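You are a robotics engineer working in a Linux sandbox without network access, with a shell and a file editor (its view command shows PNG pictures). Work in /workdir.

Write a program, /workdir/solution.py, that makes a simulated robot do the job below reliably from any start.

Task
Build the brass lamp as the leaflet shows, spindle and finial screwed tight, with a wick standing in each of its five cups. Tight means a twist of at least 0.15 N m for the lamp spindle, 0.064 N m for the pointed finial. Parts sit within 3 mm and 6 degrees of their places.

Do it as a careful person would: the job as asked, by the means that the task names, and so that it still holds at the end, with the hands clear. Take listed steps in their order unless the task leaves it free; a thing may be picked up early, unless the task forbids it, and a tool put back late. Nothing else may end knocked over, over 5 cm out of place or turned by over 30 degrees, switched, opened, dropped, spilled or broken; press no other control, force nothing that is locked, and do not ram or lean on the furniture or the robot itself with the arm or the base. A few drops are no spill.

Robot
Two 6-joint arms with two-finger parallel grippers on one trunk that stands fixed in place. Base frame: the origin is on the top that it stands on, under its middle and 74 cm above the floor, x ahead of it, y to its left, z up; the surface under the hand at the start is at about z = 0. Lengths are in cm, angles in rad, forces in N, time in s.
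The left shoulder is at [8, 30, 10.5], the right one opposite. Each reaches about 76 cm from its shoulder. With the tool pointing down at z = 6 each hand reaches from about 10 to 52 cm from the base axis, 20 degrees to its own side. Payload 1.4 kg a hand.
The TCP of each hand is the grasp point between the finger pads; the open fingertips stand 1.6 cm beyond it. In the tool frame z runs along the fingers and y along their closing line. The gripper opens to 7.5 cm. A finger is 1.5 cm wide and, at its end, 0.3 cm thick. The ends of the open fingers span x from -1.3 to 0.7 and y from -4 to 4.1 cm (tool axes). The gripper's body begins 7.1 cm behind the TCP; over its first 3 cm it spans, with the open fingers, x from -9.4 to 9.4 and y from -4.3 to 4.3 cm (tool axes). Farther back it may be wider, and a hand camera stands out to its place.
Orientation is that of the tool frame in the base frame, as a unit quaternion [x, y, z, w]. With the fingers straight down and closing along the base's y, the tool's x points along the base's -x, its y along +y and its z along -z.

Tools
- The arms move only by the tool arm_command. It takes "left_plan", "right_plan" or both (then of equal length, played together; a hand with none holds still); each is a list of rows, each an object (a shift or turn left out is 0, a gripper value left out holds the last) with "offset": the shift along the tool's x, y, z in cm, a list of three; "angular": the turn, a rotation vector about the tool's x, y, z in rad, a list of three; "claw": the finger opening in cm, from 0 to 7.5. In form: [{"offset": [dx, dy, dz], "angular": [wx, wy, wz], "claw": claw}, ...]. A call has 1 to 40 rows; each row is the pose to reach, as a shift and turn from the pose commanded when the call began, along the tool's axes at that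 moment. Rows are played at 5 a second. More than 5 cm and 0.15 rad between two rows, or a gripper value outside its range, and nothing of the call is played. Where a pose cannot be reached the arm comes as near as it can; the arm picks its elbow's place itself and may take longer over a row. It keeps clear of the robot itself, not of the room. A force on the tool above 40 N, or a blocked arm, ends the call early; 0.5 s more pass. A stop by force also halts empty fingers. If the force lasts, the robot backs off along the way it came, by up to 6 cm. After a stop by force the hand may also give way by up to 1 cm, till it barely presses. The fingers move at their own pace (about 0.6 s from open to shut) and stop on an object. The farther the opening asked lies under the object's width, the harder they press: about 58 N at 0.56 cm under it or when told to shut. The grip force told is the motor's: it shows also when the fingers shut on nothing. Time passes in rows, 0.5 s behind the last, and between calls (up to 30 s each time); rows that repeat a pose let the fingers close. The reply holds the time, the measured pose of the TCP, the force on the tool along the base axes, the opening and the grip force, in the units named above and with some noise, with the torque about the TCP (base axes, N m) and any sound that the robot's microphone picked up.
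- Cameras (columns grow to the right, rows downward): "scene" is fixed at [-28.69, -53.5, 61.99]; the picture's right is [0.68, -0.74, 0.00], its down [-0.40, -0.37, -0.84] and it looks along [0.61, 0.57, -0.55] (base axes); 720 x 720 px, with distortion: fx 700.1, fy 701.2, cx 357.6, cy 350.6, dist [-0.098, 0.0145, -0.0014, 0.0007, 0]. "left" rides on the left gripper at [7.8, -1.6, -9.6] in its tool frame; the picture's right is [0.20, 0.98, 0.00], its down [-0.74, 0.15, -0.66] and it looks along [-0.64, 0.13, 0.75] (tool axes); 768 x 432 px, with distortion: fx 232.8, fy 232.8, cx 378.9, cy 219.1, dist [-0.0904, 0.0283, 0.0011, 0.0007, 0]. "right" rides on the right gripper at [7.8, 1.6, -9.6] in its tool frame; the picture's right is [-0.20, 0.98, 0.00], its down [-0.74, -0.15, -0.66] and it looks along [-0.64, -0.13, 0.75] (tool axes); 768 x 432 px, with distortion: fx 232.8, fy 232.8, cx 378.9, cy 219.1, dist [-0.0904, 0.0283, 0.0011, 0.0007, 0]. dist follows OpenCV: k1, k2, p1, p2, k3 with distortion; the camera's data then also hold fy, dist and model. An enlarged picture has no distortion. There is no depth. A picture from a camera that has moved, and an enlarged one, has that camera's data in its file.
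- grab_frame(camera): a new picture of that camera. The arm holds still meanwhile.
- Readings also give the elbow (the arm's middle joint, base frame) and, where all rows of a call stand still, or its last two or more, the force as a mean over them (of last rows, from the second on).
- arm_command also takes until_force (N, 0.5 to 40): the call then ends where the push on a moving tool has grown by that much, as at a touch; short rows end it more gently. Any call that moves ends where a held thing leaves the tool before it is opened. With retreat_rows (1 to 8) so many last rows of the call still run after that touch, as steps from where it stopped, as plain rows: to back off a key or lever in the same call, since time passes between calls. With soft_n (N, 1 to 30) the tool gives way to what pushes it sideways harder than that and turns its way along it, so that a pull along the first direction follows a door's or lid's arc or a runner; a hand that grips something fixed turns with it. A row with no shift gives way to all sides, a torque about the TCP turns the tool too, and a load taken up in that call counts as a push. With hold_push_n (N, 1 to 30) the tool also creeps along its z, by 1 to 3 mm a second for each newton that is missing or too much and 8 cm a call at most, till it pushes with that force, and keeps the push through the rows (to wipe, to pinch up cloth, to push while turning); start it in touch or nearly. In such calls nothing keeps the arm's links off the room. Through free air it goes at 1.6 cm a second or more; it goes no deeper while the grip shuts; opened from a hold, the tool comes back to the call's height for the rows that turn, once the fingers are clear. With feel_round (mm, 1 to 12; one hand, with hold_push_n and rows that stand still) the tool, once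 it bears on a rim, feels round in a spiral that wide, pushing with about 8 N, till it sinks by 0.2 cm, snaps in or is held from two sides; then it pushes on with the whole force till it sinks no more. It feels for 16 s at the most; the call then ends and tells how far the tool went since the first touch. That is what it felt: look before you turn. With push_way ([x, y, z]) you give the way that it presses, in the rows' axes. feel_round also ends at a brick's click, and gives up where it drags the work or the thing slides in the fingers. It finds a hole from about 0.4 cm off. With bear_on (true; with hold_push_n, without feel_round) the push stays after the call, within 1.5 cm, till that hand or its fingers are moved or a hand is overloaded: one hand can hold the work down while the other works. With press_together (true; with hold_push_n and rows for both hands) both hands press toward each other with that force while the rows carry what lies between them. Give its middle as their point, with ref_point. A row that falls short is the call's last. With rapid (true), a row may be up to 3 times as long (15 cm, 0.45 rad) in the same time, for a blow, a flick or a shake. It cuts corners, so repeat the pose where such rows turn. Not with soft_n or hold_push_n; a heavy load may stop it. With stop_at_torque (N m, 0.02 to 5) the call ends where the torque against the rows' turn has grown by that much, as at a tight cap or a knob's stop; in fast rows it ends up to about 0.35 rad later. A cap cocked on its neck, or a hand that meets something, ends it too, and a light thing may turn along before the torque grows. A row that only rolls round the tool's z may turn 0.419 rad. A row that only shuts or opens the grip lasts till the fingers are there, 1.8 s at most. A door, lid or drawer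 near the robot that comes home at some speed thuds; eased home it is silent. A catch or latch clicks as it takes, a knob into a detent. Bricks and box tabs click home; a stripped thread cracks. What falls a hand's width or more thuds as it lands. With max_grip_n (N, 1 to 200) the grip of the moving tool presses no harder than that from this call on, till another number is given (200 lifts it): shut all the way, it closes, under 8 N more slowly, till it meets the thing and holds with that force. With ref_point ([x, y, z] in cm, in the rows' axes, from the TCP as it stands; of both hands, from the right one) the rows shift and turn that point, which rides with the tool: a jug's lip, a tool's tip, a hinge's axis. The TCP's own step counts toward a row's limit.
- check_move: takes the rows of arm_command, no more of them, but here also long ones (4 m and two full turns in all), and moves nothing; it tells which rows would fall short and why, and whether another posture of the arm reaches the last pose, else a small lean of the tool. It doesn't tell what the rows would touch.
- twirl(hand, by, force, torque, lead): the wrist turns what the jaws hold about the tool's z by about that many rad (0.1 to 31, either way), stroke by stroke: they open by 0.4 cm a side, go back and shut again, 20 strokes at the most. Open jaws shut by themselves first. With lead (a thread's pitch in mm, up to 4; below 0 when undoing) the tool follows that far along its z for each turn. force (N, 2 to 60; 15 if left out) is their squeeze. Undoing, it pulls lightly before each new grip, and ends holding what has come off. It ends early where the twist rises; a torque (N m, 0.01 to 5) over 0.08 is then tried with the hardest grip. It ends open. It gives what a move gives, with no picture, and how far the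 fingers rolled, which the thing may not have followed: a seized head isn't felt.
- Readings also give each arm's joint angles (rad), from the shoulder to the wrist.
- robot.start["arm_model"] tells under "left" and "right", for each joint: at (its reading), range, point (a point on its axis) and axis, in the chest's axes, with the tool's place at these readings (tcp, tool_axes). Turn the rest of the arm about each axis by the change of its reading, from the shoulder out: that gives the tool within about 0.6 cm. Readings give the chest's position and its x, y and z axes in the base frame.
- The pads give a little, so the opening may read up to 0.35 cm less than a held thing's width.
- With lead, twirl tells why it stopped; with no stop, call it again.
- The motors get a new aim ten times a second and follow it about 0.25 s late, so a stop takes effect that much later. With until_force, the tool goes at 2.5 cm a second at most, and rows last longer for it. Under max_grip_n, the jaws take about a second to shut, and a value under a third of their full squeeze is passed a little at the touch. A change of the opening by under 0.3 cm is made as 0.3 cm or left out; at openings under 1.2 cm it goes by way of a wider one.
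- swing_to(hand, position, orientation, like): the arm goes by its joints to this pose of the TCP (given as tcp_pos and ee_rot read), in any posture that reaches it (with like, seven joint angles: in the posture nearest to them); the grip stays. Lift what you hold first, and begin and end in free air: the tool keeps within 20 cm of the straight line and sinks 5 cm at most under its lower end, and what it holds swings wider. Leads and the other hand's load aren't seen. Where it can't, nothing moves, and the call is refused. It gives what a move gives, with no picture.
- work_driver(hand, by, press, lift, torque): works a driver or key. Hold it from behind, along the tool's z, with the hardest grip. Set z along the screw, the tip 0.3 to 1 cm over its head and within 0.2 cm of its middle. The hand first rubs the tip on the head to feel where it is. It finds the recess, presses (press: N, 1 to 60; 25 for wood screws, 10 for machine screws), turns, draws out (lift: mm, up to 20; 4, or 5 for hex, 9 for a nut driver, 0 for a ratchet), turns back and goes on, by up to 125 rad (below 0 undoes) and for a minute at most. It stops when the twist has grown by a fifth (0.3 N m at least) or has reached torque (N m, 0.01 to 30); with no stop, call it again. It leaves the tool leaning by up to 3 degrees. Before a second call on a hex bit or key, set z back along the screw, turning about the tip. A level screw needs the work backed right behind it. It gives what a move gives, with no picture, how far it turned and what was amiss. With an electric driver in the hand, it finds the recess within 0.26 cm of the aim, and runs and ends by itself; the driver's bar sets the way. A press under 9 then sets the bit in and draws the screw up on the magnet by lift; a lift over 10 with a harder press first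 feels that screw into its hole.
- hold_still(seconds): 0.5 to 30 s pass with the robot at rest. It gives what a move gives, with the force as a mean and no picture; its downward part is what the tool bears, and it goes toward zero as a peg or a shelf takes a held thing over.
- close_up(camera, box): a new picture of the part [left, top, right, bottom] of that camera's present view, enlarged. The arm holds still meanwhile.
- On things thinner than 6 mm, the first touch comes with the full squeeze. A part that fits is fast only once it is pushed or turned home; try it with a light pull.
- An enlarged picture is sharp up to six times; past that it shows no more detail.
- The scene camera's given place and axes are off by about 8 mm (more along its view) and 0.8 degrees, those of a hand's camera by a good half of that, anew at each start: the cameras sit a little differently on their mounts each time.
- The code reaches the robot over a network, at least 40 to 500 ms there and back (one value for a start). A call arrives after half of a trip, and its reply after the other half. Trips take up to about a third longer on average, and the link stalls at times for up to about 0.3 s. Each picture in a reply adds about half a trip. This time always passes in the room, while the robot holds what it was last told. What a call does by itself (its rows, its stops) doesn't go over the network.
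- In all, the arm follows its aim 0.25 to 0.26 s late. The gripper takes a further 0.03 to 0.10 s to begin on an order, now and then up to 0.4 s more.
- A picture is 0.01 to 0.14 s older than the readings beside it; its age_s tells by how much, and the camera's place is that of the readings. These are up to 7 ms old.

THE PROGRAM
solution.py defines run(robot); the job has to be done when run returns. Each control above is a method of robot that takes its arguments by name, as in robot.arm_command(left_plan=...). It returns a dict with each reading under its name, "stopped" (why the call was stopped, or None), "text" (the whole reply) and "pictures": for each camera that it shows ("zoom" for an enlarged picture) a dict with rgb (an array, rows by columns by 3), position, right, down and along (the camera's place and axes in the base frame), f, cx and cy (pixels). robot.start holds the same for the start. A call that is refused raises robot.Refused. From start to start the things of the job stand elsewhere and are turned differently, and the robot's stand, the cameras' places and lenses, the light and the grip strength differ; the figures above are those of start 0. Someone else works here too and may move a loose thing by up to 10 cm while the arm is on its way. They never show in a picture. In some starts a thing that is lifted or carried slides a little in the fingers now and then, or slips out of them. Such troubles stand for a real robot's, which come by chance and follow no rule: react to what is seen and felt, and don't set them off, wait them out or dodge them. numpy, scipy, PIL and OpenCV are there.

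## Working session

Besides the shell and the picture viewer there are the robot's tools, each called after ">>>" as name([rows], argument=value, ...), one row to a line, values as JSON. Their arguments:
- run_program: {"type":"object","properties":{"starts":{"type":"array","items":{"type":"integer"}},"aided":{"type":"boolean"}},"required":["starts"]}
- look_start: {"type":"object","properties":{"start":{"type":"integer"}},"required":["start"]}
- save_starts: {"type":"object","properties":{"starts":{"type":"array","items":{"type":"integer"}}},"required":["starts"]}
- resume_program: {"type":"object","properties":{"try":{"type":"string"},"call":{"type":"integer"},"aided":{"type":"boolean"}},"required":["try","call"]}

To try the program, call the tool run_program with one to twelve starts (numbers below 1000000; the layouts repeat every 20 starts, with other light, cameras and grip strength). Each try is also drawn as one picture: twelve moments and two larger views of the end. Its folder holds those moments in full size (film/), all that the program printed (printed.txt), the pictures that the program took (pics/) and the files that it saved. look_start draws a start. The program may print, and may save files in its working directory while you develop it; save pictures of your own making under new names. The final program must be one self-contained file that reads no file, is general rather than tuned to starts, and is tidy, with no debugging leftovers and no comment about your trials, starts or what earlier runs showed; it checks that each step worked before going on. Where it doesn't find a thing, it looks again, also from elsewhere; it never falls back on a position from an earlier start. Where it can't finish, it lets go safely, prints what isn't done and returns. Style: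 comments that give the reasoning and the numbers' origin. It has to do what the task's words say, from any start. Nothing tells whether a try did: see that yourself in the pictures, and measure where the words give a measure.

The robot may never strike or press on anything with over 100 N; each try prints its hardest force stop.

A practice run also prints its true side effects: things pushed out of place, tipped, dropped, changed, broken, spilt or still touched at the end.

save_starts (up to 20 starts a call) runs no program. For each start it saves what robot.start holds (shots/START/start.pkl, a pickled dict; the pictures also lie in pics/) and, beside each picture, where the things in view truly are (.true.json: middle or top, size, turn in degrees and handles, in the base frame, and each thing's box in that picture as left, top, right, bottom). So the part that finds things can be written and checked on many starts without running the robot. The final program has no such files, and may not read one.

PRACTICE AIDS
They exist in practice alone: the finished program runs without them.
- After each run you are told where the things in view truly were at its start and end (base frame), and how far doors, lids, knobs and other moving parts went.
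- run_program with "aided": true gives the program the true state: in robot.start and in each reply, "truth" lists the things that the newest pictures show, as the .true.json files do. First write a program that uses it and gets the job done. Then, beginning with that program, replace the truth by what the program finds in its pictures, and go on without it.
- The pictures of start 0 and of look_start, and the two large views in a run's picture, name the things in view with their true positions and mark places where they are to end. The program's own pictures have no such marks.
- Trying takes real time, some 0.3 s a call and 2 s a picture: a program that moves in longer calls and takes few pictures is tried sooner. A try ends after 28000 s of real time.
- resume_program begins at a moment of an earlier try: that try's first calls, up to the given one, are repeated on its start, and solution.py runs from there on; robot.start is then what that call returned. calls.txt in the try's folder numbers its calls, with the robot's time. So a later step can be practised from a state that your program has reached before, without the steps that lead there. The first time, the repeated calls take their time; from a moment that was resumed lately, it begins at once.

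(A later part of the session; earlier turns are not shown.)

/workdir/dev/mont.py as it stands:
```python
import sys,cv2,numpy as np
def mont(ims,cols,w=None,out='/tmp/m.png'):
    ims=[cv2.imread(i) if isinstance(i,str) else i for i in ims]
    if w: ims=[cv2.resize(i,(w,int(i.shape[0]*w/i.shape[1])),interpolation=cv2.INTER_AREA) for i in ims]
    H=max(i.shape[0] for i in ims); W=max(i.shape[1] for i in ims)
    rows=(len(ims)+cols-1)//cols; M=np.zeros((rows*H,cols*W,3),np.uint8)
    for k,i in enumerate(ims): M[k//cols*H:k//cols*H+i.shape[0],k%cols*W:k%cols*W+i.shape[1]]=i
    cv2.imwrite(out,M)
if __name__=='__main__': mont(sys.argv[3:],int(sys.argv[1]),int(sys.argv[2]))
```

```bash
cd /workdir && cat src/40_bench.py src/60_work.py
```

```text
# --------------------------------------------------------------------------- what stands where, and ways round it
def box_points(place, radius, low, high):
    return np.array([[x, y, z] for x in (-radius, radius) for y in (-radius, radius) for z in (low, high)]) + place


def flat(heading):
    return np.array([np.cos(heading), np.sin(heading), 0.0])


class Bench(Body):
    """Keeps what is known of the room, and takes the arms through it."""

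    def __init__(self, robot):
        super().__init__(robot)
        self.trays, self.loose, self.built = [], [], []  # built: what is on the lamp, posed in the foot's frame
        self.foot, self.leaflet, self.worker = None, None, None
        self.releases = {}  # for each wick on the lamp: the arm that let it go, that arm's pose, and the wick as it was held
        self.astray = False  # the lamp has been moved, and is not found again yet
        self.berth = 0.0  # cm that ways and viewpoints keep off the lamp, beyond their usual margin
        self.looks_left = 90  # looks round the table, enough to go over all of it twice
        self.chance = np.random.default_rng(0)
        self.whim = 0.0  # rad by which the favoured heading is changed, so that a second go differs from the first
        for arm in (self.left, self.right):
            arm.held = None  # a Thing posed in the tool's frame
            arm.watching = False
            arm.skew = np.zeros(3)  # by how much the other arm's measure of the room last differed from this one's
            arm.rest = frame(arm.base + [20, 8 * arm.sign, 18], tool_axes(-0.6 * arm.sign, 0.45))  # it sees the lamp from there

    def lamp(self):
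        """The foot, the bare part of the rod, and what has been put on them."""
        parts = [Thing(t.shape, self.foot @ t.pose) for t in self.built]
        return [Thing(FOOT, self.foot), Thing(rod(self.seat()), self.foot)] + parts

    def seat(self):
        """The height at which the next part comes to rest on the lamp."""
        return FOOT.height + sum(t.shape.rise for t in self.built if t.shape is not WICK)

    def space(self, arm, gap=None, without=None, loaded=True):
        foot, *tall = self.lamp()
        load = arm.held.points if loaded and arm.held else None
        return Space(arm, self.other(arm), [t for t in self.loose if t is not without] + [foot], tall,
                     self.trays, self.leaflet, arm.gap if gap is None else gap, load)

    def free_air(self, arm):
        """The room for ways and viewpoints. With their margins they stay over the tallest loose part,
        wherever it may have been put. Things are moved by 10 cm at the most."""
        return self.space(arm).widened(10.0 if self.astray else self.berth, 2.8)

    def lamp_gone(self):
        self.astray = True
        return LampGone("the lamp is not where it was")

    def check_lamp(self):
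        """Makes sure that the lamp has not been moved, with the camera that sees more of it."""
        lamp = self.lamp()
        brass = [t for t in lamp if t.shape.tint is not None and t.shape is not WICK]
        things = self.loose + lamp + [Thing(a.held.shape, a.pose @ a.held.pose) for a in (self.left, self.right) if a.held]

        def among_things(view):
            view.blinds += [(t.shape, inverse(view.pose) @ t.pose) for t in things]
            return view

        def shown(arm):
            view = among_things(self.view(arm, self.robot.start["pictures"][arm.side]))
            return sum(len(outline(t.shape, inverse(view.pose) @ t.pose, view, 60)[0]) for t in brass)
        counts = {} if self.astray else {arm: shown(arm) for arm in (self.left, self.right)}
        arms = sorted((arm for arm in counts if counts[arm] >= 25), key=counts.get, reverse=True)
        for arm in arms:
            view = among_things(self.look(arm))
            for reaches, enough in (((6, 4, 3), 0.3), ((12, 8, 6, 4, 3), 0.45)):  # a wider search finds more by chance
                fit = Fit([(view, t.shape) for t in brass], lambda x: [inverse(view.pose) @ shifted(t.pose, x) for t in brass],
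                          np.zeros(3), [0.5] * 3, reaches, count=60)
                self.note("there", arm.side, counts[arm], fit.share, fit.x)
                if fit.share > enough and norm(fit.x) < 1.5:
                    return
        if arms:
            raise self.lamp_gone()

    def travel(self, arm, goal, first_call=True):
        """Takes a hand to a pose by a free way. If there is none, an idle other arm makes room."""
        end, other = self.postures(arm, [goal], arm.joints_for(goal))[0], self.other(arm)
        arm.watching = False
        self.check_lamp()
        for way in itertools.islice(self.free_air(arm).routes(arm.meant, end, self.chance), 10):
            if self.follow(arm, way):
                return
        if first_call and not other.held and norm(other.goal[:3, 3] - other.rest[:3, 3]) > 0.5:
            self.travel(other, other.rest, False)
            return self.travel(arm, goal, False)
        raise Trouble("the %s arm finds no way to %s" % (arm.side, goal[:3, 3].round(1)))

    def park(self, arm):
        if norm(arm.goal[:3, 3] - arm.rest[:3, 3]) > 0.5:
            self.travel(arm, arm.rest)

    def stand_back(self):
        """Parks both arms while the lamp is astray. A hand that is near it first goes up, by a turn of
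        the shoulder alone: nothing can have been put over it."""
        for arm in (self.left, self.right):
            space, q = self.free_air(arm), arm.meant.copy()
            while space.clearance(arm.true_pose(q), q) < 2.0 and arm.true_pose(q)[2, 3] < 32 and q[1] > arm.range[1, 0] + 0.2:
                q[1] -= 0.05
            if q[1] != arm.meant[1]:
                self.follow(arm, [arm.meant, q])
        for arm in (self.left, self.right):
            self.park(arm)

    def viewpoints(self, arm, points, distances, heights, wish, keep_from=None, tilts=(0.35, 1.2)):
        """Free poses, best first by wish(pose), from which the camera sees the points past
        its own fingers. keep_from: balls that the arm is to leave room for."""
        chance, middle, mount, space = self.chance, points.mean(0), arm.mount(), self.free_air(arm)
        lens = View(self.robot.start["pictures"][arm.side], None)
        blinds = [hull(flatten(apply(inverse(mount), solid)))[1:] for solid in gripper(arm.gap, 0.3).solids]
        found = []
        for _ in range(1500):
            way = arm.bearing(middle) + chance.uniform(-1.4, 1.4)
            eye = middle * [1, 1, 0] - chance.uniform(*distances) * flat(way) + chance.uniform(*heights) * UP
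            axes = tool_axes(way + chance.uniform(-0.9, 0.9), chance.uniform(*tilts))
            T = frame(eye - axes @ mount[:3, 3], axes)
            seen = apply(inverse(T @ mount), points)
            xy = flatten(seen)
            if seen[:, 2].min() > 5 and np.abs(xy).max() < 1.4 and lens.holds(lens.pixels(xy), 12).all() \
                    and all((xy @ a.T - b).max(1).min() > 0 for a, b in blinds):
                found.append((wish(T), T))
        for _, T in sorted(found, key=lambda pair: -pair[0]):
            q = arm.joints_for(T)
            # Nothing is known of the table far out to the arm's side, and the other side is the other arm's.
            off_limits = arm.sign * arm.bearing(T[:3, 3]) > 1.1 or arm.sign * T[1, 3] < -8
            if off_limits or arm.spare(q) < 2 * SPARE or space.clearance(T, q) < 2.5:
                continue
            if keep_from is None or ball_gap(np.vstack([moved_balls(T, space.hand), link_balls(arm, q)]), keep_from) > 5.0:
                yield T

    def go_to_first(self, arm, poses):
        for T, _ in zip(poses, range(8)):
            try:
                return self.travel(arm, T)
            except Stopped:
                raise
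            except Trouble:
                continue
        raise Trouble("the %s arm finds no place to look from" % arm.side)
# --------------------------------------------------------------------------- taking and putting down
def pinch_pose(point, lowest, heading, tilt):
    """The tool's pose that has a point between the pads, raised if need be to keep the fingertips over lowest."""
    axes = tool_axes(heading, tilt)
    T = frame(point - axes @ PAD, axes)
    return shifted(T, max(lowest - apply(T, FINGERTIP)[:, 2].min(), 0.0) * UP)


def grip_pose(kind, place, heading, tilt):
    """The tool's pose for a part that stands at a place."""
    return pinch_pose(place, place[2] + kind.tip, heading, tilt)


def taking(thing, heading, tilt):
    """The tool's pose for a part that stands or has fallen over."""
    if thing.upright:
        return grip_pose(thing.shape, thing.place, heading, tilt)
    along = thing.shape.height / 2 if endwise(thing.pose[:3, 2] @ flat(heading + np.pi / 2)) else thing.shape.waist
    return pinch_pose(apply(thing.pose, along * UP), thing.points[:, 2].min() + 0.2, heading, tilt)


def endwise(share):
    """Whether a part is taken by its ends, with this share of its axis along the fingers' closing line."""
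    return abs(share) > 0.75


def raised(T, height, slope=0.0):
    """A pose on the way down to T: straight over it or, but for the last 6 mm, slope cm behind it for each cm up."""
    return shifted(T, height * UP - slope * max(height - 0.6, 0.0) * flat(heading_of(T)))


def width_of(thing):
    return thing.shape.width if thing.upright else 2 * thing.shape.radius


def carrying(hold, place, heading, slant=0.0):
    """The tool's pose that has a part, posed at hold in the tool's frame, at a place: upright, or leaning by slant."""
    axis = hold[:3, 2]
    axes = tool_axes(heading, np.arctan2(-axis[0], -axis[2]))
    axes = rot(np.cross(axes @ axis, UP)) @ axes @ rot([0, -slant, 0])
    return frame(place - axes @ hold[:3, 3], axes)


def lean_at(tilt, hold):
    """The lean of a held part when the hand has this tilt."""
    return lean(frame(R=tool_axes(0.0, tilt)) @ hold)


def prospect(thing, G):
    """How far from upright a part that is taken at G can be left, and a little more if that takes an
    extreme tilt, which the arm has in few places only."""
    return min(thing.shape.outcome(lean_at(tilt, inverse(G) @ thing.pose)) + 5 * abs(tilt - 0.2) for tilt in TILTS)


def slid(held, x):
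    """A held thing's pose, shifted by x[:3], turned by x[3:6] about the pads and by x[6] about its own axis."""
    return shifted(turned(held.pose, x[3:6], PAD), x[:3]) @ frame(R=rot(x[6] * UP))


HOVER = 5.0  # over the tallest loose part, the spindle
# The fingertips have to go near the floor, so a way down is tested from a little higher on.
WAY_DOWN = (0.6, HOVER, 2.0, 3.5)
BERTH = 0.7  # cm more for the lamp on a way down: at its height are the hand's body and camera, which stray farther
SLOPE = 1.7  # of a way in from the side, which keeps the hand's body under the oil dish
BUMP = 18.0  # N that end a way down; the joints' friction alone can show as 15
CLEAR = 0.45  # share of an outline with an edge by it that counts as seen; chance gives up to 0.35
GLIMPSE = 35  # points of an outline, about a quarter of them; if fewer are in view, they prove nothing
TILTS = np.radians(np.arange(-30, 47, 4))  # at the table the hand's body sets one limit, its camera the other


class Gone(Trouble):
    """A thing is not where it was."""

    def __init__(self, thing, how="is not where it should be"):
        super().__init__("the %s %s" % (thing.shape.name, how))
        self.thing = thing


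class NoWay(Trouble):
    """A hand has not set out for a place, because there is no way there."""


class Hands(Survey):
    def own_space(self, arm, gap, without=None, loaded=False):
        """The room without the other arm, which gives way when the time comes."""
        space = self.space(arm, gap, without, loaded)
        space.other = space.other[:1]
        return space

    def behind_top(self, arm, T, point):
        """Whether the spindle or the finial hides a point, or the 6 mm round it, from the camera of a hand at T."""
        eye = (T @ arm.mount())[:3, 3]
        return any(t.shape.hides(eye - t.place, (point - t.place)[None], 0.6)[0]
                   for t in self.lamp() if t.shape in (SPINDLE, FINIAL))

    def stance(self, arm, kind, hold, place, enough=0.5, slants=(0.0,)):
        """The heading nearest the arm's own direction, and the first of the slants, at which it can bring
        a held part down over a place; None if there is none. If it can, the hand's camera looks past the lamp's top."""
        space = self.own_space(arm, kind.width + 1.0)

        def hidden(turn):
            return kind is WICK and self.behind_top(arm, carrying(hold, place, arm.bearing(place) + turn), place + kind.centre)
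        turns = sorted(np.arange(-1.5, 1.51, 0.15), key=lambda turn: (hidden(turn), abs(turn - self.whim)))
        for slant, heading in itertools.product(slants, arm.bearing(place) + np.array(turns)):
            if space.least([carrying(hold, place + z * UP, heading, slant) for z in (0.6, 2.0, 4.0)]) > enough:
                return heading, slant
        return None

    def tilts_for(self, arm, kind, goal):
        """The tilts of the hand at which it can bring a part that it took upright to goal. The part may
        swing a little in the fingers, so the tilts next to them have to do as well."""
        tilts = np.radians(np.arange(14, 51, 4))
        good = [self.stance(arm, kind, inverse(grip_pose(kind, np.zeros(3), 0.0, tilt)), goal) is not None for tilt in tilts]
        return [tilts[k] for k in range(1, len(tilts) - 1) if all(good[k - 1:k + 2])]

    def grasps(self, arm, thing, tilts, opening, worth, askew=0.0, higher=0.0, slope=0.0):
        """Poses to take a thing from, the best first by their room and by worth(pose). A way in from the
        side is the last resort, for things right by the lamp, so it makes do with less room."""
        berth, enough, heights = (0.0, 0.35, WAY_DOWN + (1.0, 1.5)) if slope else (BERTH, 0.55, WAY_DOWN)
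        space, axis, found = self.own_space(arm, opening, thing).widened(berth), thing.pose[:3, 2], []
        if abs(axis[2]) > 0.95:
            headings = arm.bearing(thing.place) + np.radians(np.arange(-132, 133, 12))
        else:  # the fingers have to close across its axis
            headings = np.arctan2(axis[1], axis[0]) + askew + np.array([0, np.pi])
        for heading, tilt in itertools.product(headings, tilts):
            G = shifted(taking(thing, heading, tilt), higher * UP)
            room = space.least([raised(G, z, slope) for z in heights], enough)
            if room > enough:
                turn = abs(wrap(heading - arm.bearing(thing.place) - self.whim))
                found.append((3 * min(room, 0.85) - 0.3 * turn + worth(G), G))
        return [G for _, G in sorted(found, key=lambda pair: -pair[0])]

    def look_at(self, arm, thing, points, margin):
        view = self.look(arm, points[::4], margin).trusting()
        view.blinds += [(t.shape, inverse(view.pose) @ t.pose) for t in self.loose + self.lamp() if t is not thing]
        return view

    def check_round(self, arm):
        """Makes sure that the loose things near the hand still stand where they did."""
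        view = self.look(arm)
        self.refresh([view])
        for thing in self.loose:
            if norm(thing.place - view.pose[:3, 3]) < 25:
                fit = Fit([(view, thing.shape)], lambda x: [inverse(view.pose) @ shifted(thing.pose, x)],
                          np.zeros(3), [0.3, 0.3, 0.15], (6, 4, 3), count=60)
                self.note("near", thing.shape.name, fit.points[0], fit.support[0])
                if fit.points[0] >= 25 and fit.support[0] < 0.2:
                    raise Gone(thing)

    def check_place(self, arm, thing):
        """Measures a loose thing afresh from where the hand is."""
        view = self.look_at(arm, thing, thing.points, 0.8)
        before = inverse(view.pose) @ thing.pose
        start = (view.pose @ best_shift(view, thing.shape, before, 0.5 / norm(before[:3, 3]))[0])[:3, 3] - thing.place

        def pose(x):
            return shifted(turned(thing.pose, x[3] * UP, apply(thing.pose, thing.shape.centre)), x[:3])
        fit = Fit([(view, thing.shape)], lambda x: [inverse(view.pose) @ pose(x)],
                  np.zeros(4), [0.3, 0.3, 0.1, 0.1], NARROW[1:], x=np.r_[start, 0])
        self.note("place", thing.shape.name, fit.x, fit.support, fit.points)
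        if fit.share >= CLEAR:
            thing.pose = pose(fit.x)
        elif len(outline(thing.shape, before, view)[0]) >= GLIMPSE:  # or else a neighbour hides it from here
            raise Gone(thing)

    def check_hold(self, arm):
        """Measures how the part lies between the fingers, which leave it free to slide along the pads
        and to swing about the closing line, and little else. Tells by how much that has changed."""
        held = arm.held
        if self.lost(arm):
            raise Trouble("the %s is not between the fingers" % held.shape.name)
        view = self.look_at(arm, held, apply(arm.pose, held.points), 0.9)
        slips = (0, 0, 0), (0.4, 0.4, 0), (0, 0, 0.25), (0, 0, -0.25), (-0.4, 0.4, 0), (0.4, -0.4, 0), (0.8, 0.8, 0)
        starts = [(NARROW, 0, 0, 0)] + [(WIDE, *slip) for slip in slips]
        fit = best_fit(Fit([(view, held.shape)], lambda x: [inverse(arm.mount()) @ slid(held, x)], np.zeros(7),
                           [0.3, 0.1, 0.3, 0.025, held.shape.swing, 0.025, 0.1], reaches, x=[across, 0, along, 0, swing, 0, 0])
                       for reaches, across, along, swing in starts)
        self.note("hold", held.shape.name, fit.x, fit.support, fit.points, arm.gap)
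        self.drawn([(view, held.shape)], [inverse(arm.mount()) @ slid(held, fit.x)])
        if fit.share < CLEAR:
            if len(outline(held.shape, inverse(arm.mount()) @ held.pose, view)[0]) < GLIMPSE:
                return 0.0  # the lamp hides it from this camera
            raise Trouble("the %s does not lie in the fingers as it should" % held.shape.name)
        held.pose = slid(held, fit.x)
        return norm(fit.x[:3]) + 2 * abs(fit.x[4])

    @staticmethod
    def lost(arm):
        return arm.gap < 0.5 * arm.held.shape.width

    def hover(self, arm, poses, slope=0.0):
        """Goes over the first of the poses that there is a way to."""
        for T in itertools.islice(poses, 6):
            try:
                self.travel(arm, raised(T, HOVER, slope))
            except Stopped:
                raise
            except Trouble:
                continue
            if self.in_reach(arm, self.postures(arm, spaced([arm.goal, T], 10.0))):
                self.check_lamp()
                return T
        raise NoWay("the %s arm finds no way down" % arm.side)

    def pick(self, arm, thing, grasps, opening, slope=0.0):
        kind = thing.shape
        self.jaws(arm, opening, 200)
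        G = self.hover(arm, grasps, slope)
        heading, tilt = heading_of(G), tilt_of(G)
        higher = (G - taking(thing, heading, tilt))[2, 3]
        self.note("grasp", kind.name, np.degrees([heading, tilt]))
        self.check_round(arm)
        for height, guard in ((1.2, {"until_force": BUMP}), (0.15, {})):
            self.check_place(arm, thing)
            G = shifted(taking(thing, heading, tilt), higher * UP)
            self.correct(arm, raised(G, height, slope), **guard)
        self.trim(arm, PAD, apply(G, PAD), 0.1)
        # The closing fingers centre the part and set its axis square to their closing line, or along it.
        hold = inverse(arm.pose) @ thing.pose
        axis = hold[:3, 2] * ([0, 1, 0] if endwise(hold[1, 2]) else [1, 0, 1])
        hold = turned(hold, np.cross(hold[:3, 2], axis / norm(axis)), PAD)
        hold[1, 3] = -hold[1, 2] * kind.height / 2
        self.jaws(arm, 0.0, kind.squeeze)
        self.loose.remove(thing)
        arm.held = Thing(kind, hold)
        self.move(arm, raised(G, 1.2, slope), raised(G, HOVER, slope), speed=6.0)
        self.check_hold(arm)

    def let_go(self, arm, wider=1.6):
        self.jaws(arm, min(max(arm.gap, arm.held.shape.width) + wider, 7.5))
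        arm.held, arm.bias = None, np.zeros(6)

    def retreat(self, arm):
        """Takes a hand some way off whatever it is near: back, up, or both, as there is the most room."""
        space, start, back = self.space(arm), arm.goal, -flat(heading_of(arm.goal))

        def room(way):
            return sum(min(space.least([shifted(start, shift)]), 2.0) for shift in (way[0], (way[0] + way[1]) / 2, way[1]))
        self.withdraw(arm, *max([(1.2 * UP, 1.5 * UP + 4.5 * back), (2.0 * UP, 4.5 * UP), (2.0 * UP, 4.0 * UP + 3.0 * back),
                                 (2.0 * back, 4.5 * back + UP)], key=room))

    def open_spots(self, arm, kind, near):
        """Level places with room round them for a part, the best first."""
        def room(xy):
            return min([norm(xy - t.middle[:2]) - t.shape.bound for t in self.loose] + [norm(xy - self.foot[:2, 3]) - 9.0]
                       + [abs(off_tray(tray, xy) + 0.4) + 1.0 for tray in self.trays]  # a rim is low
                       + [(self.leaflet[:2, 3] - xy) @ self.leaflet[:2, 0] - 5.0, xy[0] - 10.0, 48.0 - abs(xy[1])]) - kind.bound
        grid = [arm.base[:2] + r * flat(a)[:2] for r in np.arange(20, 42, 1.2) for a in np.arange(-1.3, 1.31, 0.04)]
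        spots = []
        for xy in sorted((xy for xy in grid if room(xy) > 0.5), key=lambda xy: 0.06 * norm(xy - near[:2]) - min(room(xy), 3.5)):
            if all(norm(xy - better) > 3.0 for better in spots):
                spots.append(xy)
        return [self.floor_at(xy) for xy in spots]

    def ways_to_take(self, thing):
        """Values of askew, higher and slope to try on a loose part, the best first. A lying part turns
        square to the closing fingers by itself, and by a tray's rim it can still be pinched with the
        fingertips at the height of its axis. If nothing else does, it is taken by its ends."""
        steep = abs(thing.pose[2, 2])
        turns = (0.0, np.pi / 2) if steep < 0.3 else (0.0,)
        slopes = (0.0, SLOPE) if norm(thing.middle[:2] - self.foot[:2, 3]) < 14 else (0.0,)
        askews = (0.0,) if steep > 0.95 else (0.0, 0.3, -0.3, 0.6, -0.6)
        highers = (0.0,) if thing.upright else (0.0, 0.3, 0.6)
        return [(turn + askew, higher, slope) for turn, slope, askew, higher in itertools.product(turns, slopes, askews, highers)]

    def regrips(self, arm, thing, askew=0.0, higher=0.0, slope=0.0):
        """Poses to take a loose part from so as to stand it up, the best first, and the opening for them."""
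        width, off = (thing.shape.height, askew - np.pi / 2) if endwise(np.sin(askew)) else (width_of(thing), askew)
        opening = (width + 1.5 * abs(np.sin(off))) / np.cos(off) + 1.0  # a finger is 1.5 cm wide
        if opening > 7.5:
            return [], opening
        return self.grasps(arm, thing, TILTS, opening, lambda G: -0.3 * prospect(thing, G), askew, higher, slope), opening

    def on_its_way_up(self, arm, kind, pose):
        """Whether a part that is let go in this pose will stand, or will lie so that the next grip gets it
        farther, even if it ends a little nearer the arm or farther from it than meant."""
        rest, centre = kind.rests[round(lean(pose))], apply(pose, kind.centre)
        axes = rot(np.arctan2(pose[1, 2], pose[0, 2]) * UP) @ rot([0, np.radians(rest), 0])

        def gets_farther(off):
            lying = Thing(kind, kind.resting(self.floor_at((centre + off * flat(arm.bearing(centre)))[:2]), axes))
            return any(prospect(lying, G) < rest - 5 for G in self.regrips(arm, lying)[0][:1])
        return rest == 0 or (gets_farther(-1.5) and gets_farther(1.5))

    def set_down(self, arm, near):
        """Sets the held part on an open spot, such that it is left as near to upright as can be."""
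        held, space = arm.held, self.own_space(arm, arm.gap + 1.0).widened(BERTH)
        spots = self.open_spots(arm, held.shape, near)[:30]
        outcomes = {tilt: held.shape.outcome(lean_at(tilt, held.pose)) for tilt in TILTS}

        def poses():
            for choosy, tilt in sorted(itertools.product((True, False), TILTS), key=lambda way: outcomes[way[1]] - 8 * way[0]):
                for turn, spot in itertools.product((0.0, 0.5, -0.5), spots):
                    axes = tool_axes(arm.bearing(spot) + turn, tilt) @ held.pose[:3, :3]
                    T = held.shape.resting(spot + 0.15 * UP, axes) @ inverse(held.pose)
                    T = shifted(T, max(spot[2] + 0.2 - apply(T, FINGERTIP)[:, 2].min(), 0.0) * UP)
                    if space.least([shifted(T, z * UP) for z in WAY_DOWN], 0.55) > 0.55 \
                            and (not choosy or self.on_its_way_up(arm, held.shape, T @ held.pose)):
                        yield T
                        break
        T = self.hover(arm, poses())
        self.note("DOWN", held.shape.name, T[:3, 3], np.degrees(tilt_of(T)), lean(T @ held.pose))
        if self.lost(arm):
            raise Trouble("the %s is not between the fingers" % held.shape.name)
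        self.correct(arm, shifted(T, 0.8 * UP), until_force=BUMP)
        self.correct(arm, T)
        self.let_go(arm, 1.2)
        self.withdraw(arm, HOVER * UP)
        self.search(T[:3, 3])

    def rearrange(self, thing, near, neighbours=2):
        """Moves a part that has fallen over or is hemmed in to an open spot, turning it toward upright
        on the way: by up to 76 degrees, so it may take several grips. If the fingers cannot get at it,
        a neighbour is moved instead."""
        for (askew, higher, slope), arm in itertools.product(self.ways_to_take(thing), self.arms_for(thing.place)):
            grasps, opening = self.regrips(arm, thing, askew, higher, slope)
            if grasps:
                self.note("REARRANGE", thing.shape.name, thing.middle, lean(thing.pose), askew, higher, slope)
                try:
                    self.pick(arm, thing, grasps, opening, slope)
                except NoWay:
                    continue
                return self.set_down(arm, near)
        others = [t for t in self.loose if t is not thing and norm(t.middle - thing.middle) < 12]
        if not neighbours or not others:
            raise Gone(thing, "cannot be taken")  # a fresh look may show it otherwise
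        other = min(others, key=lambda t: norm(t.middle - thing.middle) - t.shape.bound)
        return self.rearrange(other, 3 * other.place - 2 * thing.place, neighbours - 1)
```

```bash
cd /workdir && cat dev/logger.py dev/env.py dev/res.py dev/e31.py dev/pm.py dev/mk.sh; ls runs/028_start89 | head; ls runs/028_start89/pics | wc -l
```

```text
import pickle as _pk, time as _time, traceback as _tb
np.set_printoptions(precision=2,suppress=True,linewidth=250)
LOG=[]; NOTES=[]; _T0=_time.time()
_call=Body.call
def _now():
    for l in LOG[::-1]:
        if 'time' in l[2]: return l[2]['time']
    return 0
STATES={}
def _state(j):
    th=lambda t:t and (t.shape.name,t.pose.copy())
    return dict(arms={a.side:dict(errors=a.errors,meant=a.meant,aim=a.aim,bias=a.bias,watching=a.watching,held=th(a.held)) for a in(j.left,j.right)},
        foot=j.foot,leaflet=j.leaflet,trays=[t.pose for t in j.trays],loose=[th(t) for t in j.loose],built=[th(t) for t in j.built],worker=j.worker and j.worker.side)
#end state
def _resume(robot,start,s):
    class P:
        Refused=robot.Refused
        def __getattr__(self,n): return getattr(robot,n)
    p=P(); p.start=start
    for c,q in start['pictures'].items(): q['rgb']=np.zeros((432,768,3),np.uint8)
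    j=Job(p); K={k.name:k for k in ALL_PARTS}; th=lambda t:t and Thing(K[t[0]],t[1])
    for a in(j.left,j.right):
        a.__dict__.update(s['arms'][a.side]); a.held=th(a.held)
    j.foot,j.leaflet=s['foot'],s['leaflet']; j.trays=[Thing(TRAY,T) for T in s['trays']]; j.loose=[th(t) for t in s['loose']]; j.built=[th(t) for t in s['built']]
    j.worker=s['worker'] and getattr(j,s['worker'])
    j.call('hold_still',seconds=0.5)
    return j
def _logged(self,name,**k):
    STATES[len(LOG)]=_state(self)
    r=_call(self,name,**k)
    LOG.append((name,k,{a:b for a,b in r.items() if a!='pictures'},{c:{a:b for a,b in p.items() if a!='rgb'} for c,p in r.get('pictures',{}).items()}))
    if r['stopped'] and 'torque' not in r['stopped']: _note(self,'STOP',name,r['stopped'][:90])
    for line in r['text'].split('\n'):
        if 'heard' in line: _note(self,'HEARD',line)
    return r
Body.call=_logged
def _note(self,*w):
    s='%d %.0fs '%(len(LOG),_now())+' '.join('%.2f'%x if isinstance(x,(float,np.floating)) else str(x) for x in w); NOTES.append(s)
    with open('notes.txt','a') as f: f.write(s+'\n')
    if w[0].isupper() and w[0]!='SURVEYED': print(s[:150])
Body.note=_note
def _drawn(self,sights,poses):
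    ims={}
    for (v,s),C in zip(sights,poses):
        im=ims.setdefault(id(v),v.smooth[:,:,::-1].astype(np.uint8).copy())
        p,n=outline(s,C,v,120)
        if len(p):
            for u in v.pixels(flatten(apply(C,p))): cv2.circle(im,tuple((u*16).astype(int).tolist()),12,(0,255,0),-1,cv2.LINE_AA,4)
    cv2.imwrite('fit_%04d.jpg'%len(LOG),np.hstack([i[::-1,::-1] for i in ims.values()]))
Body.drawn=_drawn
def _shown(self,views,things):
    ims=[]
    if len(views)<2: return
    for v in views:
        im=v.smooth[:,:,::-1].astype(np.uint8).copy()
        for t in things:
            C=inverse(v.pose)@t.pose; p,n=outline(t.shape,C,v,80)
            if len(p):
                for u in v.pixels(flatten(apply(C,p))): cv2.circle(im,tuple((u*16).astype(int).tolist()),12,(0,255,0),-1,cv2.LINE_AA,4)
        ims.append(im[::-1,::-1])
    ims=ims[:len(ims)//2*2]
    cv2.imwrite('round_%04d.jpg'%len(LOG),np.vstack([np.hstack(ims[::2]),np.hstack(ims[1::2])]))
Body.shown=_shown
_take=Arm.take
def _took(self,r):
    _take(self,r); self.force=np.array(r.get(self.side+'_mean force',r[self.side+'_force'])); self.torque=np.array(r[self.side+'_wrist_torque'])
Arm.take=_took
_run=run
def run(robot):
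    try: _run(robot)
    except Exception: print(_tb.format_exc()[-700:])
    finally:
        print('calls',len(LOG),'sim %.0f real %.0f cpu %.0f'%(_now(),_time.time()-_T0,_time.process_time()))
        _pk.dump(LOG,open('log.pkl','wb')); _pk.dump(STATES,open('states.pkl','wb'))
        _pk.dump({k:(v if k!='pictures' else {c:{a:b for a,b in p.items() if a!='rgb'} for c,p in v.items()}) for k,v in robot.start.items()},open('start.pkl','wb'))
import glob,sys
for _f in sorted(glob.glob('/workdir/src/*.py')): exec(compile(open(_f).read(),_f,'exec'))
np.set_printoptions(precision=3,suppress=True,linewidth=170)
# python3 dev/res.py run call expfile : builds solution.py that resumes; expfile defines experiment(job)
import sys,pickle,base64,glob,ast
run,call,exp=sys.argv[1],int(sys.argv[2]),sys.argv[3]; d=f'/workdir/runs/{run}'
st=pickle.load(open(d+'/start.pkl','rb')); st.pop('truth',None); st.pop('text',None)
blob=base64.b64encode(pickle.dumps((st,pickle.load(open(d+'/states.pkl','rb'))[call]))).decode()
s=''.join(open(f).read() for f in sorted(glob.glob('/workdir/src/*.py')))+open(exp).read()
s+='\ndef run(robot):\n    import base64,pickle\n    experiment(_resume(robot,*pickle.loads(base64.b64decode("%s"))))\n'%blob+open('/workdir/dev/logger.py').read().replace("for k,v in robot.start.items()}","for k,v in robot.start.items() if v is not None}")
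ast.parse(s); open('/workdir/solution.py','w').write(s)
_Job=Job
class Job(_Job):
    PLAN=[('rim',(-0.55,0)),('drop',7.4),('rim',(0,0.55)),('drop',7.0),('rim',(0.55,0))]
    seen=[]; bad=None
    def put_on(self,part):
        if part.shape is WICK and part not in self.seen:
            self.seen.append(part); how,arg=self.PLAN[len(self.seen)-1]
            arm=self.worker=self.fetch(part); self.note('SABOTAGE',how,arg)
            if how=='drop':
                way=arm.bearing(self.foot[:3,3])+self.chance.uniform(-.5,.5); p=self.foot[:3,3]-arg*flat(way)+9*UP
                self.travel(arm,carrying(arm.held.pose,p+10.5*UP-.6*flat(way),way))
                self.jaws(arm,3.0); self.jaws(arm,0.0,4.0); raise Trouble('dropped')
            stance=self.bring(arm,part); top=self.line_up(arm,part,stance,arg); self.lower(arm,top-0.1*UP,0.35)
            self.releases[part]=arm,shifted(arm.pose,-.4*UP-rot(stance[0]*UP)@[arg[0]*.5,arg[1]*.5,0]),arm.held
            self.let_go(arm,1.0); self.built.append(part); self.retreat(arm); return
        return super().put_on(part)
    def note(self,*w):
        if w[0]=='seated' and w[1]=='ghee wick':
            t=[(u['centre'],u['tilt']) for u in LOG[-1][2].get('truth') or [] if u['name']=='ghee wick' and u['centre'][2]>10]
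            super().note('SEATED',w[2] and (w[2][1].round(2),round(w[2][2],1)),[(round(c[2],1),a) for c,a in t])
        super().note(*w)
# pm.py run first last [cols width]: the pictures of calls first..last, upright, labelled
import sys,glob,cv2,os,numpy as np
exec(open('/workdir/dev/mont.py').read().split("if __name__")[0])
def picmap(run):
    calls=[l.split() for l in open(run+'/calls.txt')]
    shots=[c for c in calls if c[3] in('grab_frame','close_up')]
    pics=sorted((f for f in glob.glob(run+'/pics/*.png') if not os.path.basename(f).startswith('000_')),key=lambda f:int(os.path.basename(f).split('_')[0]))
    assert len(pics)==len(shots),(len(pics),len(shots))
    return [(int(c[0]),float(c[1]),f) for c,f in zip(shots,pics)]
if __name__=='__main__':
    run=sys.argv[1]; a,b=map(int,sys.argv[2:4]); cols,w=(map(int,sys.argv[4:6]) if len(sys.argv)>4 else (5,320))
    ims=[]
    for n,t,f in picmap(run):
        if a<=n<=b:
            im=cv2.resize(cv2.imread(f),(w,w*9//16),interpolation=cv2.INTER_AREA)[::-1,::-1].copy()
            cv2.putText(im,'%d %.0fs %s'%(n,t,f.split('_')[-1][0]),(3,14),0,.5,(0,255,0),1,cv2.LINE_AA); ims.append(im)
    mont(ims,cols); print(len(ims))
#!/bin/bash
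cd /workdir; cat src/*.py "$@" dev/logger.py > solution.py; python3 -c "import ast;ast.parse(open('solution.py').read())"
calls.txt
film
film.png
fit_0146.jpg
fit_0149.jpg
fit_0152.jpg
fit_0156.jpg
fit_0159.jpg
fit_0161.jpg
fit_0165.jpg
910
```

```bash
cd /workdir && for r in 89 90; do echo == $r; grep -n "Trouble\|SABOT\|SEATED\|BACK\|there" runs/028_start$r/notes.txt | awk -F: '{print $2 $3 $4}' | grep -B3 "lamp is not" | cut -c1-200; done; echo; grep "SABOT\|SEATED\|BACK\|Trouble" runs/028_start90/notes.txt | cut -c1-170
```

```text
== 89
785 1603s there left 220 0.90 [ 0.27 -0.27 -0.34]
789 1609s there right 95 0.03 [-0.02 -0.   -0.08]
789 1609s there right 95 0.03 [-0.04 -0.   -0.08]
789 1609s Trouble the lamp is not where it was
== 90
633 1237s there right 197 0.94 [ 0.04  0.3  -0.02]
637 1244s there right 69 0.00 [ 0. -0. -0.]
637 1244s there right 69 0.00 [ 0. -0. -0.]
637 1244s Trouble the lamp is not where it was

637 1244s Trouble the lamp is not where it was
832 1702s SABOTAGE rim (-0.55, 0)
849 1729s SEATED (array([-0.07,  0.02,  0.22]), 1.0) [(17.2, 85)]
868 1761s SABOTAGE drop 7.40
873 1771s Trouble dropped
933 1870s SEATED (array([0.04, 0.1 , 0.12]), 1.8) [(17.2, 85), (17.8, 0)]
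952 1903s SABOTAGE rim (0, 0.55)
969 1930s SEATED (array([-0.01,  0.14,  0.16]), 0.4) [(17.2, 85), (17.8, 0), (17.8, 0)]
984 1955s SABOTAGE drop 7.00
989 1965s Trouble dropped
1101 2156s SEATED (array([-0.01,  0.09,  0.04]), 0.5) [(17.2, 85), (17.8, 0), (17.8, 0), (17.8, 0)]
1162 2266s SABOTAGE rim (0.55, 0)
1179 2292s SEATED (array([-0.14, -0.04,  0.1 ]), 3.0) [(17.2, 85), (17.2, 84), (17.8, 0), (17.8, 0), (17.8, 0)]
1181 2292s SEATED None [(17.2, 85), (17.2, 84), (17.8, 0), (17.8, 0), (17.8, 0)]
1186 2302s SEATED None [(17.2, 85), (17.2, 84), (17.8, 0), (17.8, 0), (17.8, 0)]
1191 2308s SEATED None [(17.2, 85), (17.2, 84), (17.8, 0), (17.8, 0), (17.8, 0)]
1191 2308s Trouble the ghee wick is not where it should be
1200 2325s BACK 1.54
1305 2496s SEATED (array([-0.05,  0.11,  0.11]), 1.0) [(17.8, 0), (17.2, 84), (17.8, 0), (17.8, 0), (17.8, 0)]
1307 2496s SEATED (array([0.03, 0.11, 0.09]), 0.5) [(17.8, 0), (17.2, 84), (17.8, 0), (17.8, 0), (17.8, 0)]
1309 2496s SEATED (array([-0.01,  0.13,  0.1 ]), 0.6) [(17.8, 0), (17.2, 84), (17.8, 0), (17.8, 0), (17.8, 0)]
1311 2496s SEATED (array([0.03, 0.14, 0.11]), 0.7) [(17.8, 0), (17.2, 84), (17.8, 0), (17.8, 0), (17.8, 0)]
```

```bash
cd /workdir && cat src/30_motion.py | sed -n 1,200p
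```

```text
# --------------------------------------------------------------------------- moving and looking
TURN_SPEED = 0.55  # rad/s; a row may turn by 0.15 rad, and STICK takes up the rest
STICK = np.array([1.0, 1.5, 1.5, 7.5, 8.5, 10.0]) / 1000  # rad by which friction keeps each joint behind its command


class Trouble(Exception):
    """A step did not work."""


class Stopped(Trouble):
    """A move ended before its goal."""


class LampGone(Stopped):
    """The lamp is not where it was, so no move that was planned is safe."""


def between(A, B, w):
    """The pose a share w of the way from A to B: a straight line, turning evenly about the vertical."""
    turn = wrap(heading_of(B) - heading_of(A))
    rest = rotvec(rot([0, 0, -turn]) @ B[:3, :3] @ A[:3, :3].T)
    return frame(A[:3, 3] + w * (B[:3, 3] - A[:3, 3]), rot([0, 0, w * turn]) @ rot(w * rest) @ A[:3, :3])


def paced(poses, speed):
    """For each row (5 a second) along the given poses, easing in and out: its leg and its share of that."""
    legs = [max(norm(B[:3, 3] - A[:3, 3]) / speed, norm(rotvec(B[:3, :3] @ A[:3, :3].T)) / TURN_SPEED, 1e-6)
            for A, B in zip(poses, poses[1:])]
    ends = np.r_[0, np.cumsum(legs)]
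    count = int(np.ceil(ends[-1] * 5)) + (2 if ends[-1] > 0.4 else 0)
    pace = np.minimum(np.minimum(np.arange(1, count + 1), np.arange(count, 0, -1)) / 3, 1)
    for t in np.cumsum(pace) / pace.sum() * ends[-1]:
        k = min(np.searchsorted(ends, t) - 1, len(legs) - 1)
        yield k, (t - ends[k]) / legs[k]


def spaced(poses, speed):
    return [between(poses[k], poses[k + 1], w) for k, w in paced(poses, speed)]


def line(a, b):
    """Points from a to b, 3 mm apart at most."""
    return list(np.linspace(a, b, int(norm(b - a) / 0.3) + 2)[1:])


class Body:
    """The robot's calls, in true poses."""

    def __init__(self, robot):
        self.robot = robot
        self.left, self.right = Arm("left", robot.start), Arm("right", robot.start)

    def call(self, name, **arguments):
        try:
            reply = getattr(self.robot, name)(**arguments)
        except self.robot.Refused as refusal:
            raise Trouble("the robot refuses %s: %s" % (name, refusal)) from refusal
        if "left_tcp_pos" in reply:
            self.left.take(reply)
            self.right.take(reply)
        return reply

    @staticmethod
    def attempt(step, *arguments):
        """Does a step that the job can go on without. Tells whether it worked."""
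        try:
            step(*arguments)
        except LampGone:
            raise
        except Trouble:
            return False
        return True

    def other(self, arm):
        return self.right if arm is self.left else self.left

    @staticmethod
    def rows(start, told):
        rows, last = [], np.zeros(3)
        for T in told:
            step = inverse(start) @ T
            turn = rotvec(step[:3, :3])
            if norm(turn - last) > 4.0:  # past half a turn the vector has jumped to the other way round
                turn *= 1 - 2 * np.pi / max(norm(turn), 1e-9)
            rows.append({"offset": step[:3, 3].tolist(), "angular": turn.tolist()})
            last = turn
        return rows

    def in_reach(self, arm, postures):
        """Asks the robot whether it can go through these joint angles; it knows its own bulk best."""
        picks = np.unique(np.linspace(0, len(postures) - 1, 40).round().astype(int))
        rows = self.rows(arm.aim, [arm.chain(postures[k])[0] for k in picks])
        return "fall short" not in self.call("check_move", **{arm.side + "_plan": rows})["text"]

    def postures(self, arm, poses, q=None):
        found, q = [], arm.q if q is None else q
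        for T in poses:
            q = arm.joints_for(T, q)
            if arm.spare(q) < 0:
                raise Trouble("the %s arm cannot reach %s" % (arm.side, T[:3, 3].round(1)))
            found.append(q)
        return found

    def play(self, arm, postures, **options):
        """Runs through joint angles, a row each. Each joint's command leads it by what friction takes.
        Once the joints are there that lead is dropped, so that they have no cause to creep on."""
        way, last, commands = np.zeros(6), arm.meant, []
        for q in postures:
            way, last = np.clip(way + (q - last) / 0.002, -1, 1), q
            commands.append(q + arm.bias + way * STICK)
        commands = np.clip(commands + commands[-1:] * 2 + [last + arm.bias], arm.range[:, 0] + 0.01, arm.range[:, 1] - 0.01)
        told = [arm.chain(q)[0] for q in commands]
        while told:
            rows = list(itertools.takewhile(lambda row: norm(row["angular"]) < 2.8, self.rows(arm.aim, told[:40])))
            reply = self.call("arm_command", **{arm.side + "_plan": rows}, **options)
            short = "out of reach" in reply["text"] and norm(arm.told[:3, 3] - told[len(rows) - 1][:3, 3]) > 2.0
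            if reply["stopped"] or short:
                arm.aim, arm.meant, arm.bias = arm.told.copy(), arm.q, np.zeros(6)
                raise Stopped(reply["stopped"] or "the %s arm fell short" % arm.side)
            arm.aim, told = told[len(rows) - 1], told[len(rows):]
        arm.meant = last

    def move(self, arm, *poses, speed=10.0, **options):
        """Straight lines of the tool."""
        self.play(arm, self.postures(arm, spaced([arm.goal] + list(poses), speed)), **options)

    def withdraw(self, arm, *shifts):
        """Shifts the hand along a line of points, as far as its joints go."""
        postures, q = [], arm.q
        for T in spaced([arm.goal] + [shifted(arm.goal, shift) for shift in shifts], 5.0):
            q = arm.joints_for(T, q)
            if arm.spare(q) < 0.01:
                break
            postures.append(q)
        if postures:
            self.play(arm, postures)

    def follow(self, arm, way):
        """Straight lines of the joints. False, with nothing moved, if the robot is in its own way."""
        fine = np.vstack([np.linspace(a, b, 12, endpoint=False) for a, b in zip(way, way[1:])] + [way[-1]])
        postures = [fine[k] + w * (fine[k + 1] - fine[k]) for k, w in paced([arm.chain(q)[0] for q in fine], 20.0)]
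        if not self.in_reach(arm, postures):
            return False
        self.play(arm, postures)
        return True

    def correct(self, arm, target, **options):
        """Goes to a pose, making up for what the joints have fallen short so far. For free air only."""
        arm.bias, arm.meant = np.clip(arm.bias + arm.meant - arm.q, -0.08, 0.08), arm.q
        self.move(arm, target, speed=4.0, **options)

    def steer(self, arm, point, places, make_up=0.0):
        """Takes a point that rides with the tool through places nearby, a row each, by the three big joints
        alone: they repeat to half a millimetre, whereas the wrist's friction is worth two or three.
        make_up: the share of the present miss that is taken to last, and is added to the commands."""
        T, axes, pivots = arm.chain(arm.meant)
        rates, now = np.cross(axes[:3], apply(T, point) - pivots[:3]).T, apply(arm.goal, point)

        def turns(shift):
            return np.r_[np.linalg.solve(rates, shift), 0, 0, 0]
        arm.bias = arm.bias + make_up * turns(now - apply(arm.pose, point))
        self.play(arm, [arm.meant + turns(place - now) for place in places])

    def trim(self, arm, point, place, within=0.08):
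        """Steers a point to a place through free air. Each move lands half a millimetre off by chance,
        so the second miss is trusted less than the first."""
        for make_up in (0.8, 0.5):
            if norm(apply(arm.pose, point) - place) > within:
                self.steer(arm, point, line(apply(arm.goal, point), place), make_up)

    def jaws(self, arm, opening, force=None):
        options = {} if force is None else {"max_grip_n": force}
        return self.call("arm_command", **{arm.side + "_plan": [{"claw": float(opening)}] * 2}, **options)

    def look(self, arm, points=None, margin=0.5):
        """A picture of a hand's camera: the whole, or enlarged round points with a margin in cm."""
        if points is None:
            picture = self.call("grab_frame", camera=arm.side)["pictures"][arm.side]
        else:
            wide = View(self.robot.start["pictures"][arm.side], arm.pose @ arm.mount())
            uv = np.clip(wide.project(points), 0, wide.size)
            pad = margin * wide.f[0] / norm(np.mean(points, 0) - wide.pose[:3, 3])
            # A sixth of the picture is the smallest box that still gains detail.
            half = wide.size / 2 * np.clip(((np.ptp(uv, axis=0) + 2 * pad) / wide.size).max(), 1 / 6, 0.95)
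            middle = np.clip((uv.min(0) + uv.max(0)) / 2, half, wide.size - half)
            box = [int(v) for v in np.r_[middle - half, middle + half]]
            picture = self.call("close_up", camera=arm.side, box=box)["pictures"]["zoom"]
        return self.view(arm, picture)

    def view(self, arm, picture):
        view, other = View(picture, arm.pose @ arm.mount()), self.other(arm)
        view.arm, view.q, view.gap, view.tool = arm, arm.q, arm.gap, arm.pose
        view.enlarged = picture["f"] > 1.02 * self.robot.start["pictures"][arm.side]["f"]
        other_hand = [apply(other.pose, solid) for solid in gripper(other.gap, 0.12).solids]
        rest = Shape(other_hand + arm_solids(arm) + arm_solids(other), DARK)
        view.blinds = [(gripper(arm.gap), inverse(arm.mount())), (rest, inverse(view.pose))]
        return view
```

```bash
cd /workdir && python3 dev/pm.py runs/028_start90 630 637 2 700 && cp /tmp/m.png /tmp/m1.png && python3 dev/pm.py runs/028_start89 783 789 2 700 && cp /tmp/m.png /tmp/m2.png; sed -n 630,640p runs/028_start90/calls.txt | cut -c1-120;  sed -n 783,791p runs/028_start89/calls.txt | cut -c1-120
```

```text
2
2
630 1232.2 s check_move
631 1235.3 s arm_command
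632 1236.7 s arm_command
633 1237.1 s grab_frame
634 1239.1 s check_move
635 1243.5 s arm_command
636 1243.9 s check_move
637 1244.3 s grab_frame
638 1244.9 s check_move
639 1248.0 s arm_command
640 1249.2 s check_move
783 1601.1 s arm_command
784 1602.6 s arm_command
785 1603.0 s grab_frame
786 1604.7 s check_move
787 1609.2 s arm_command
788 1609.6 s check_move
789 1610.0 s grab_frame
790 1610.7 s check_move
791 1614.0 s arm_command
```

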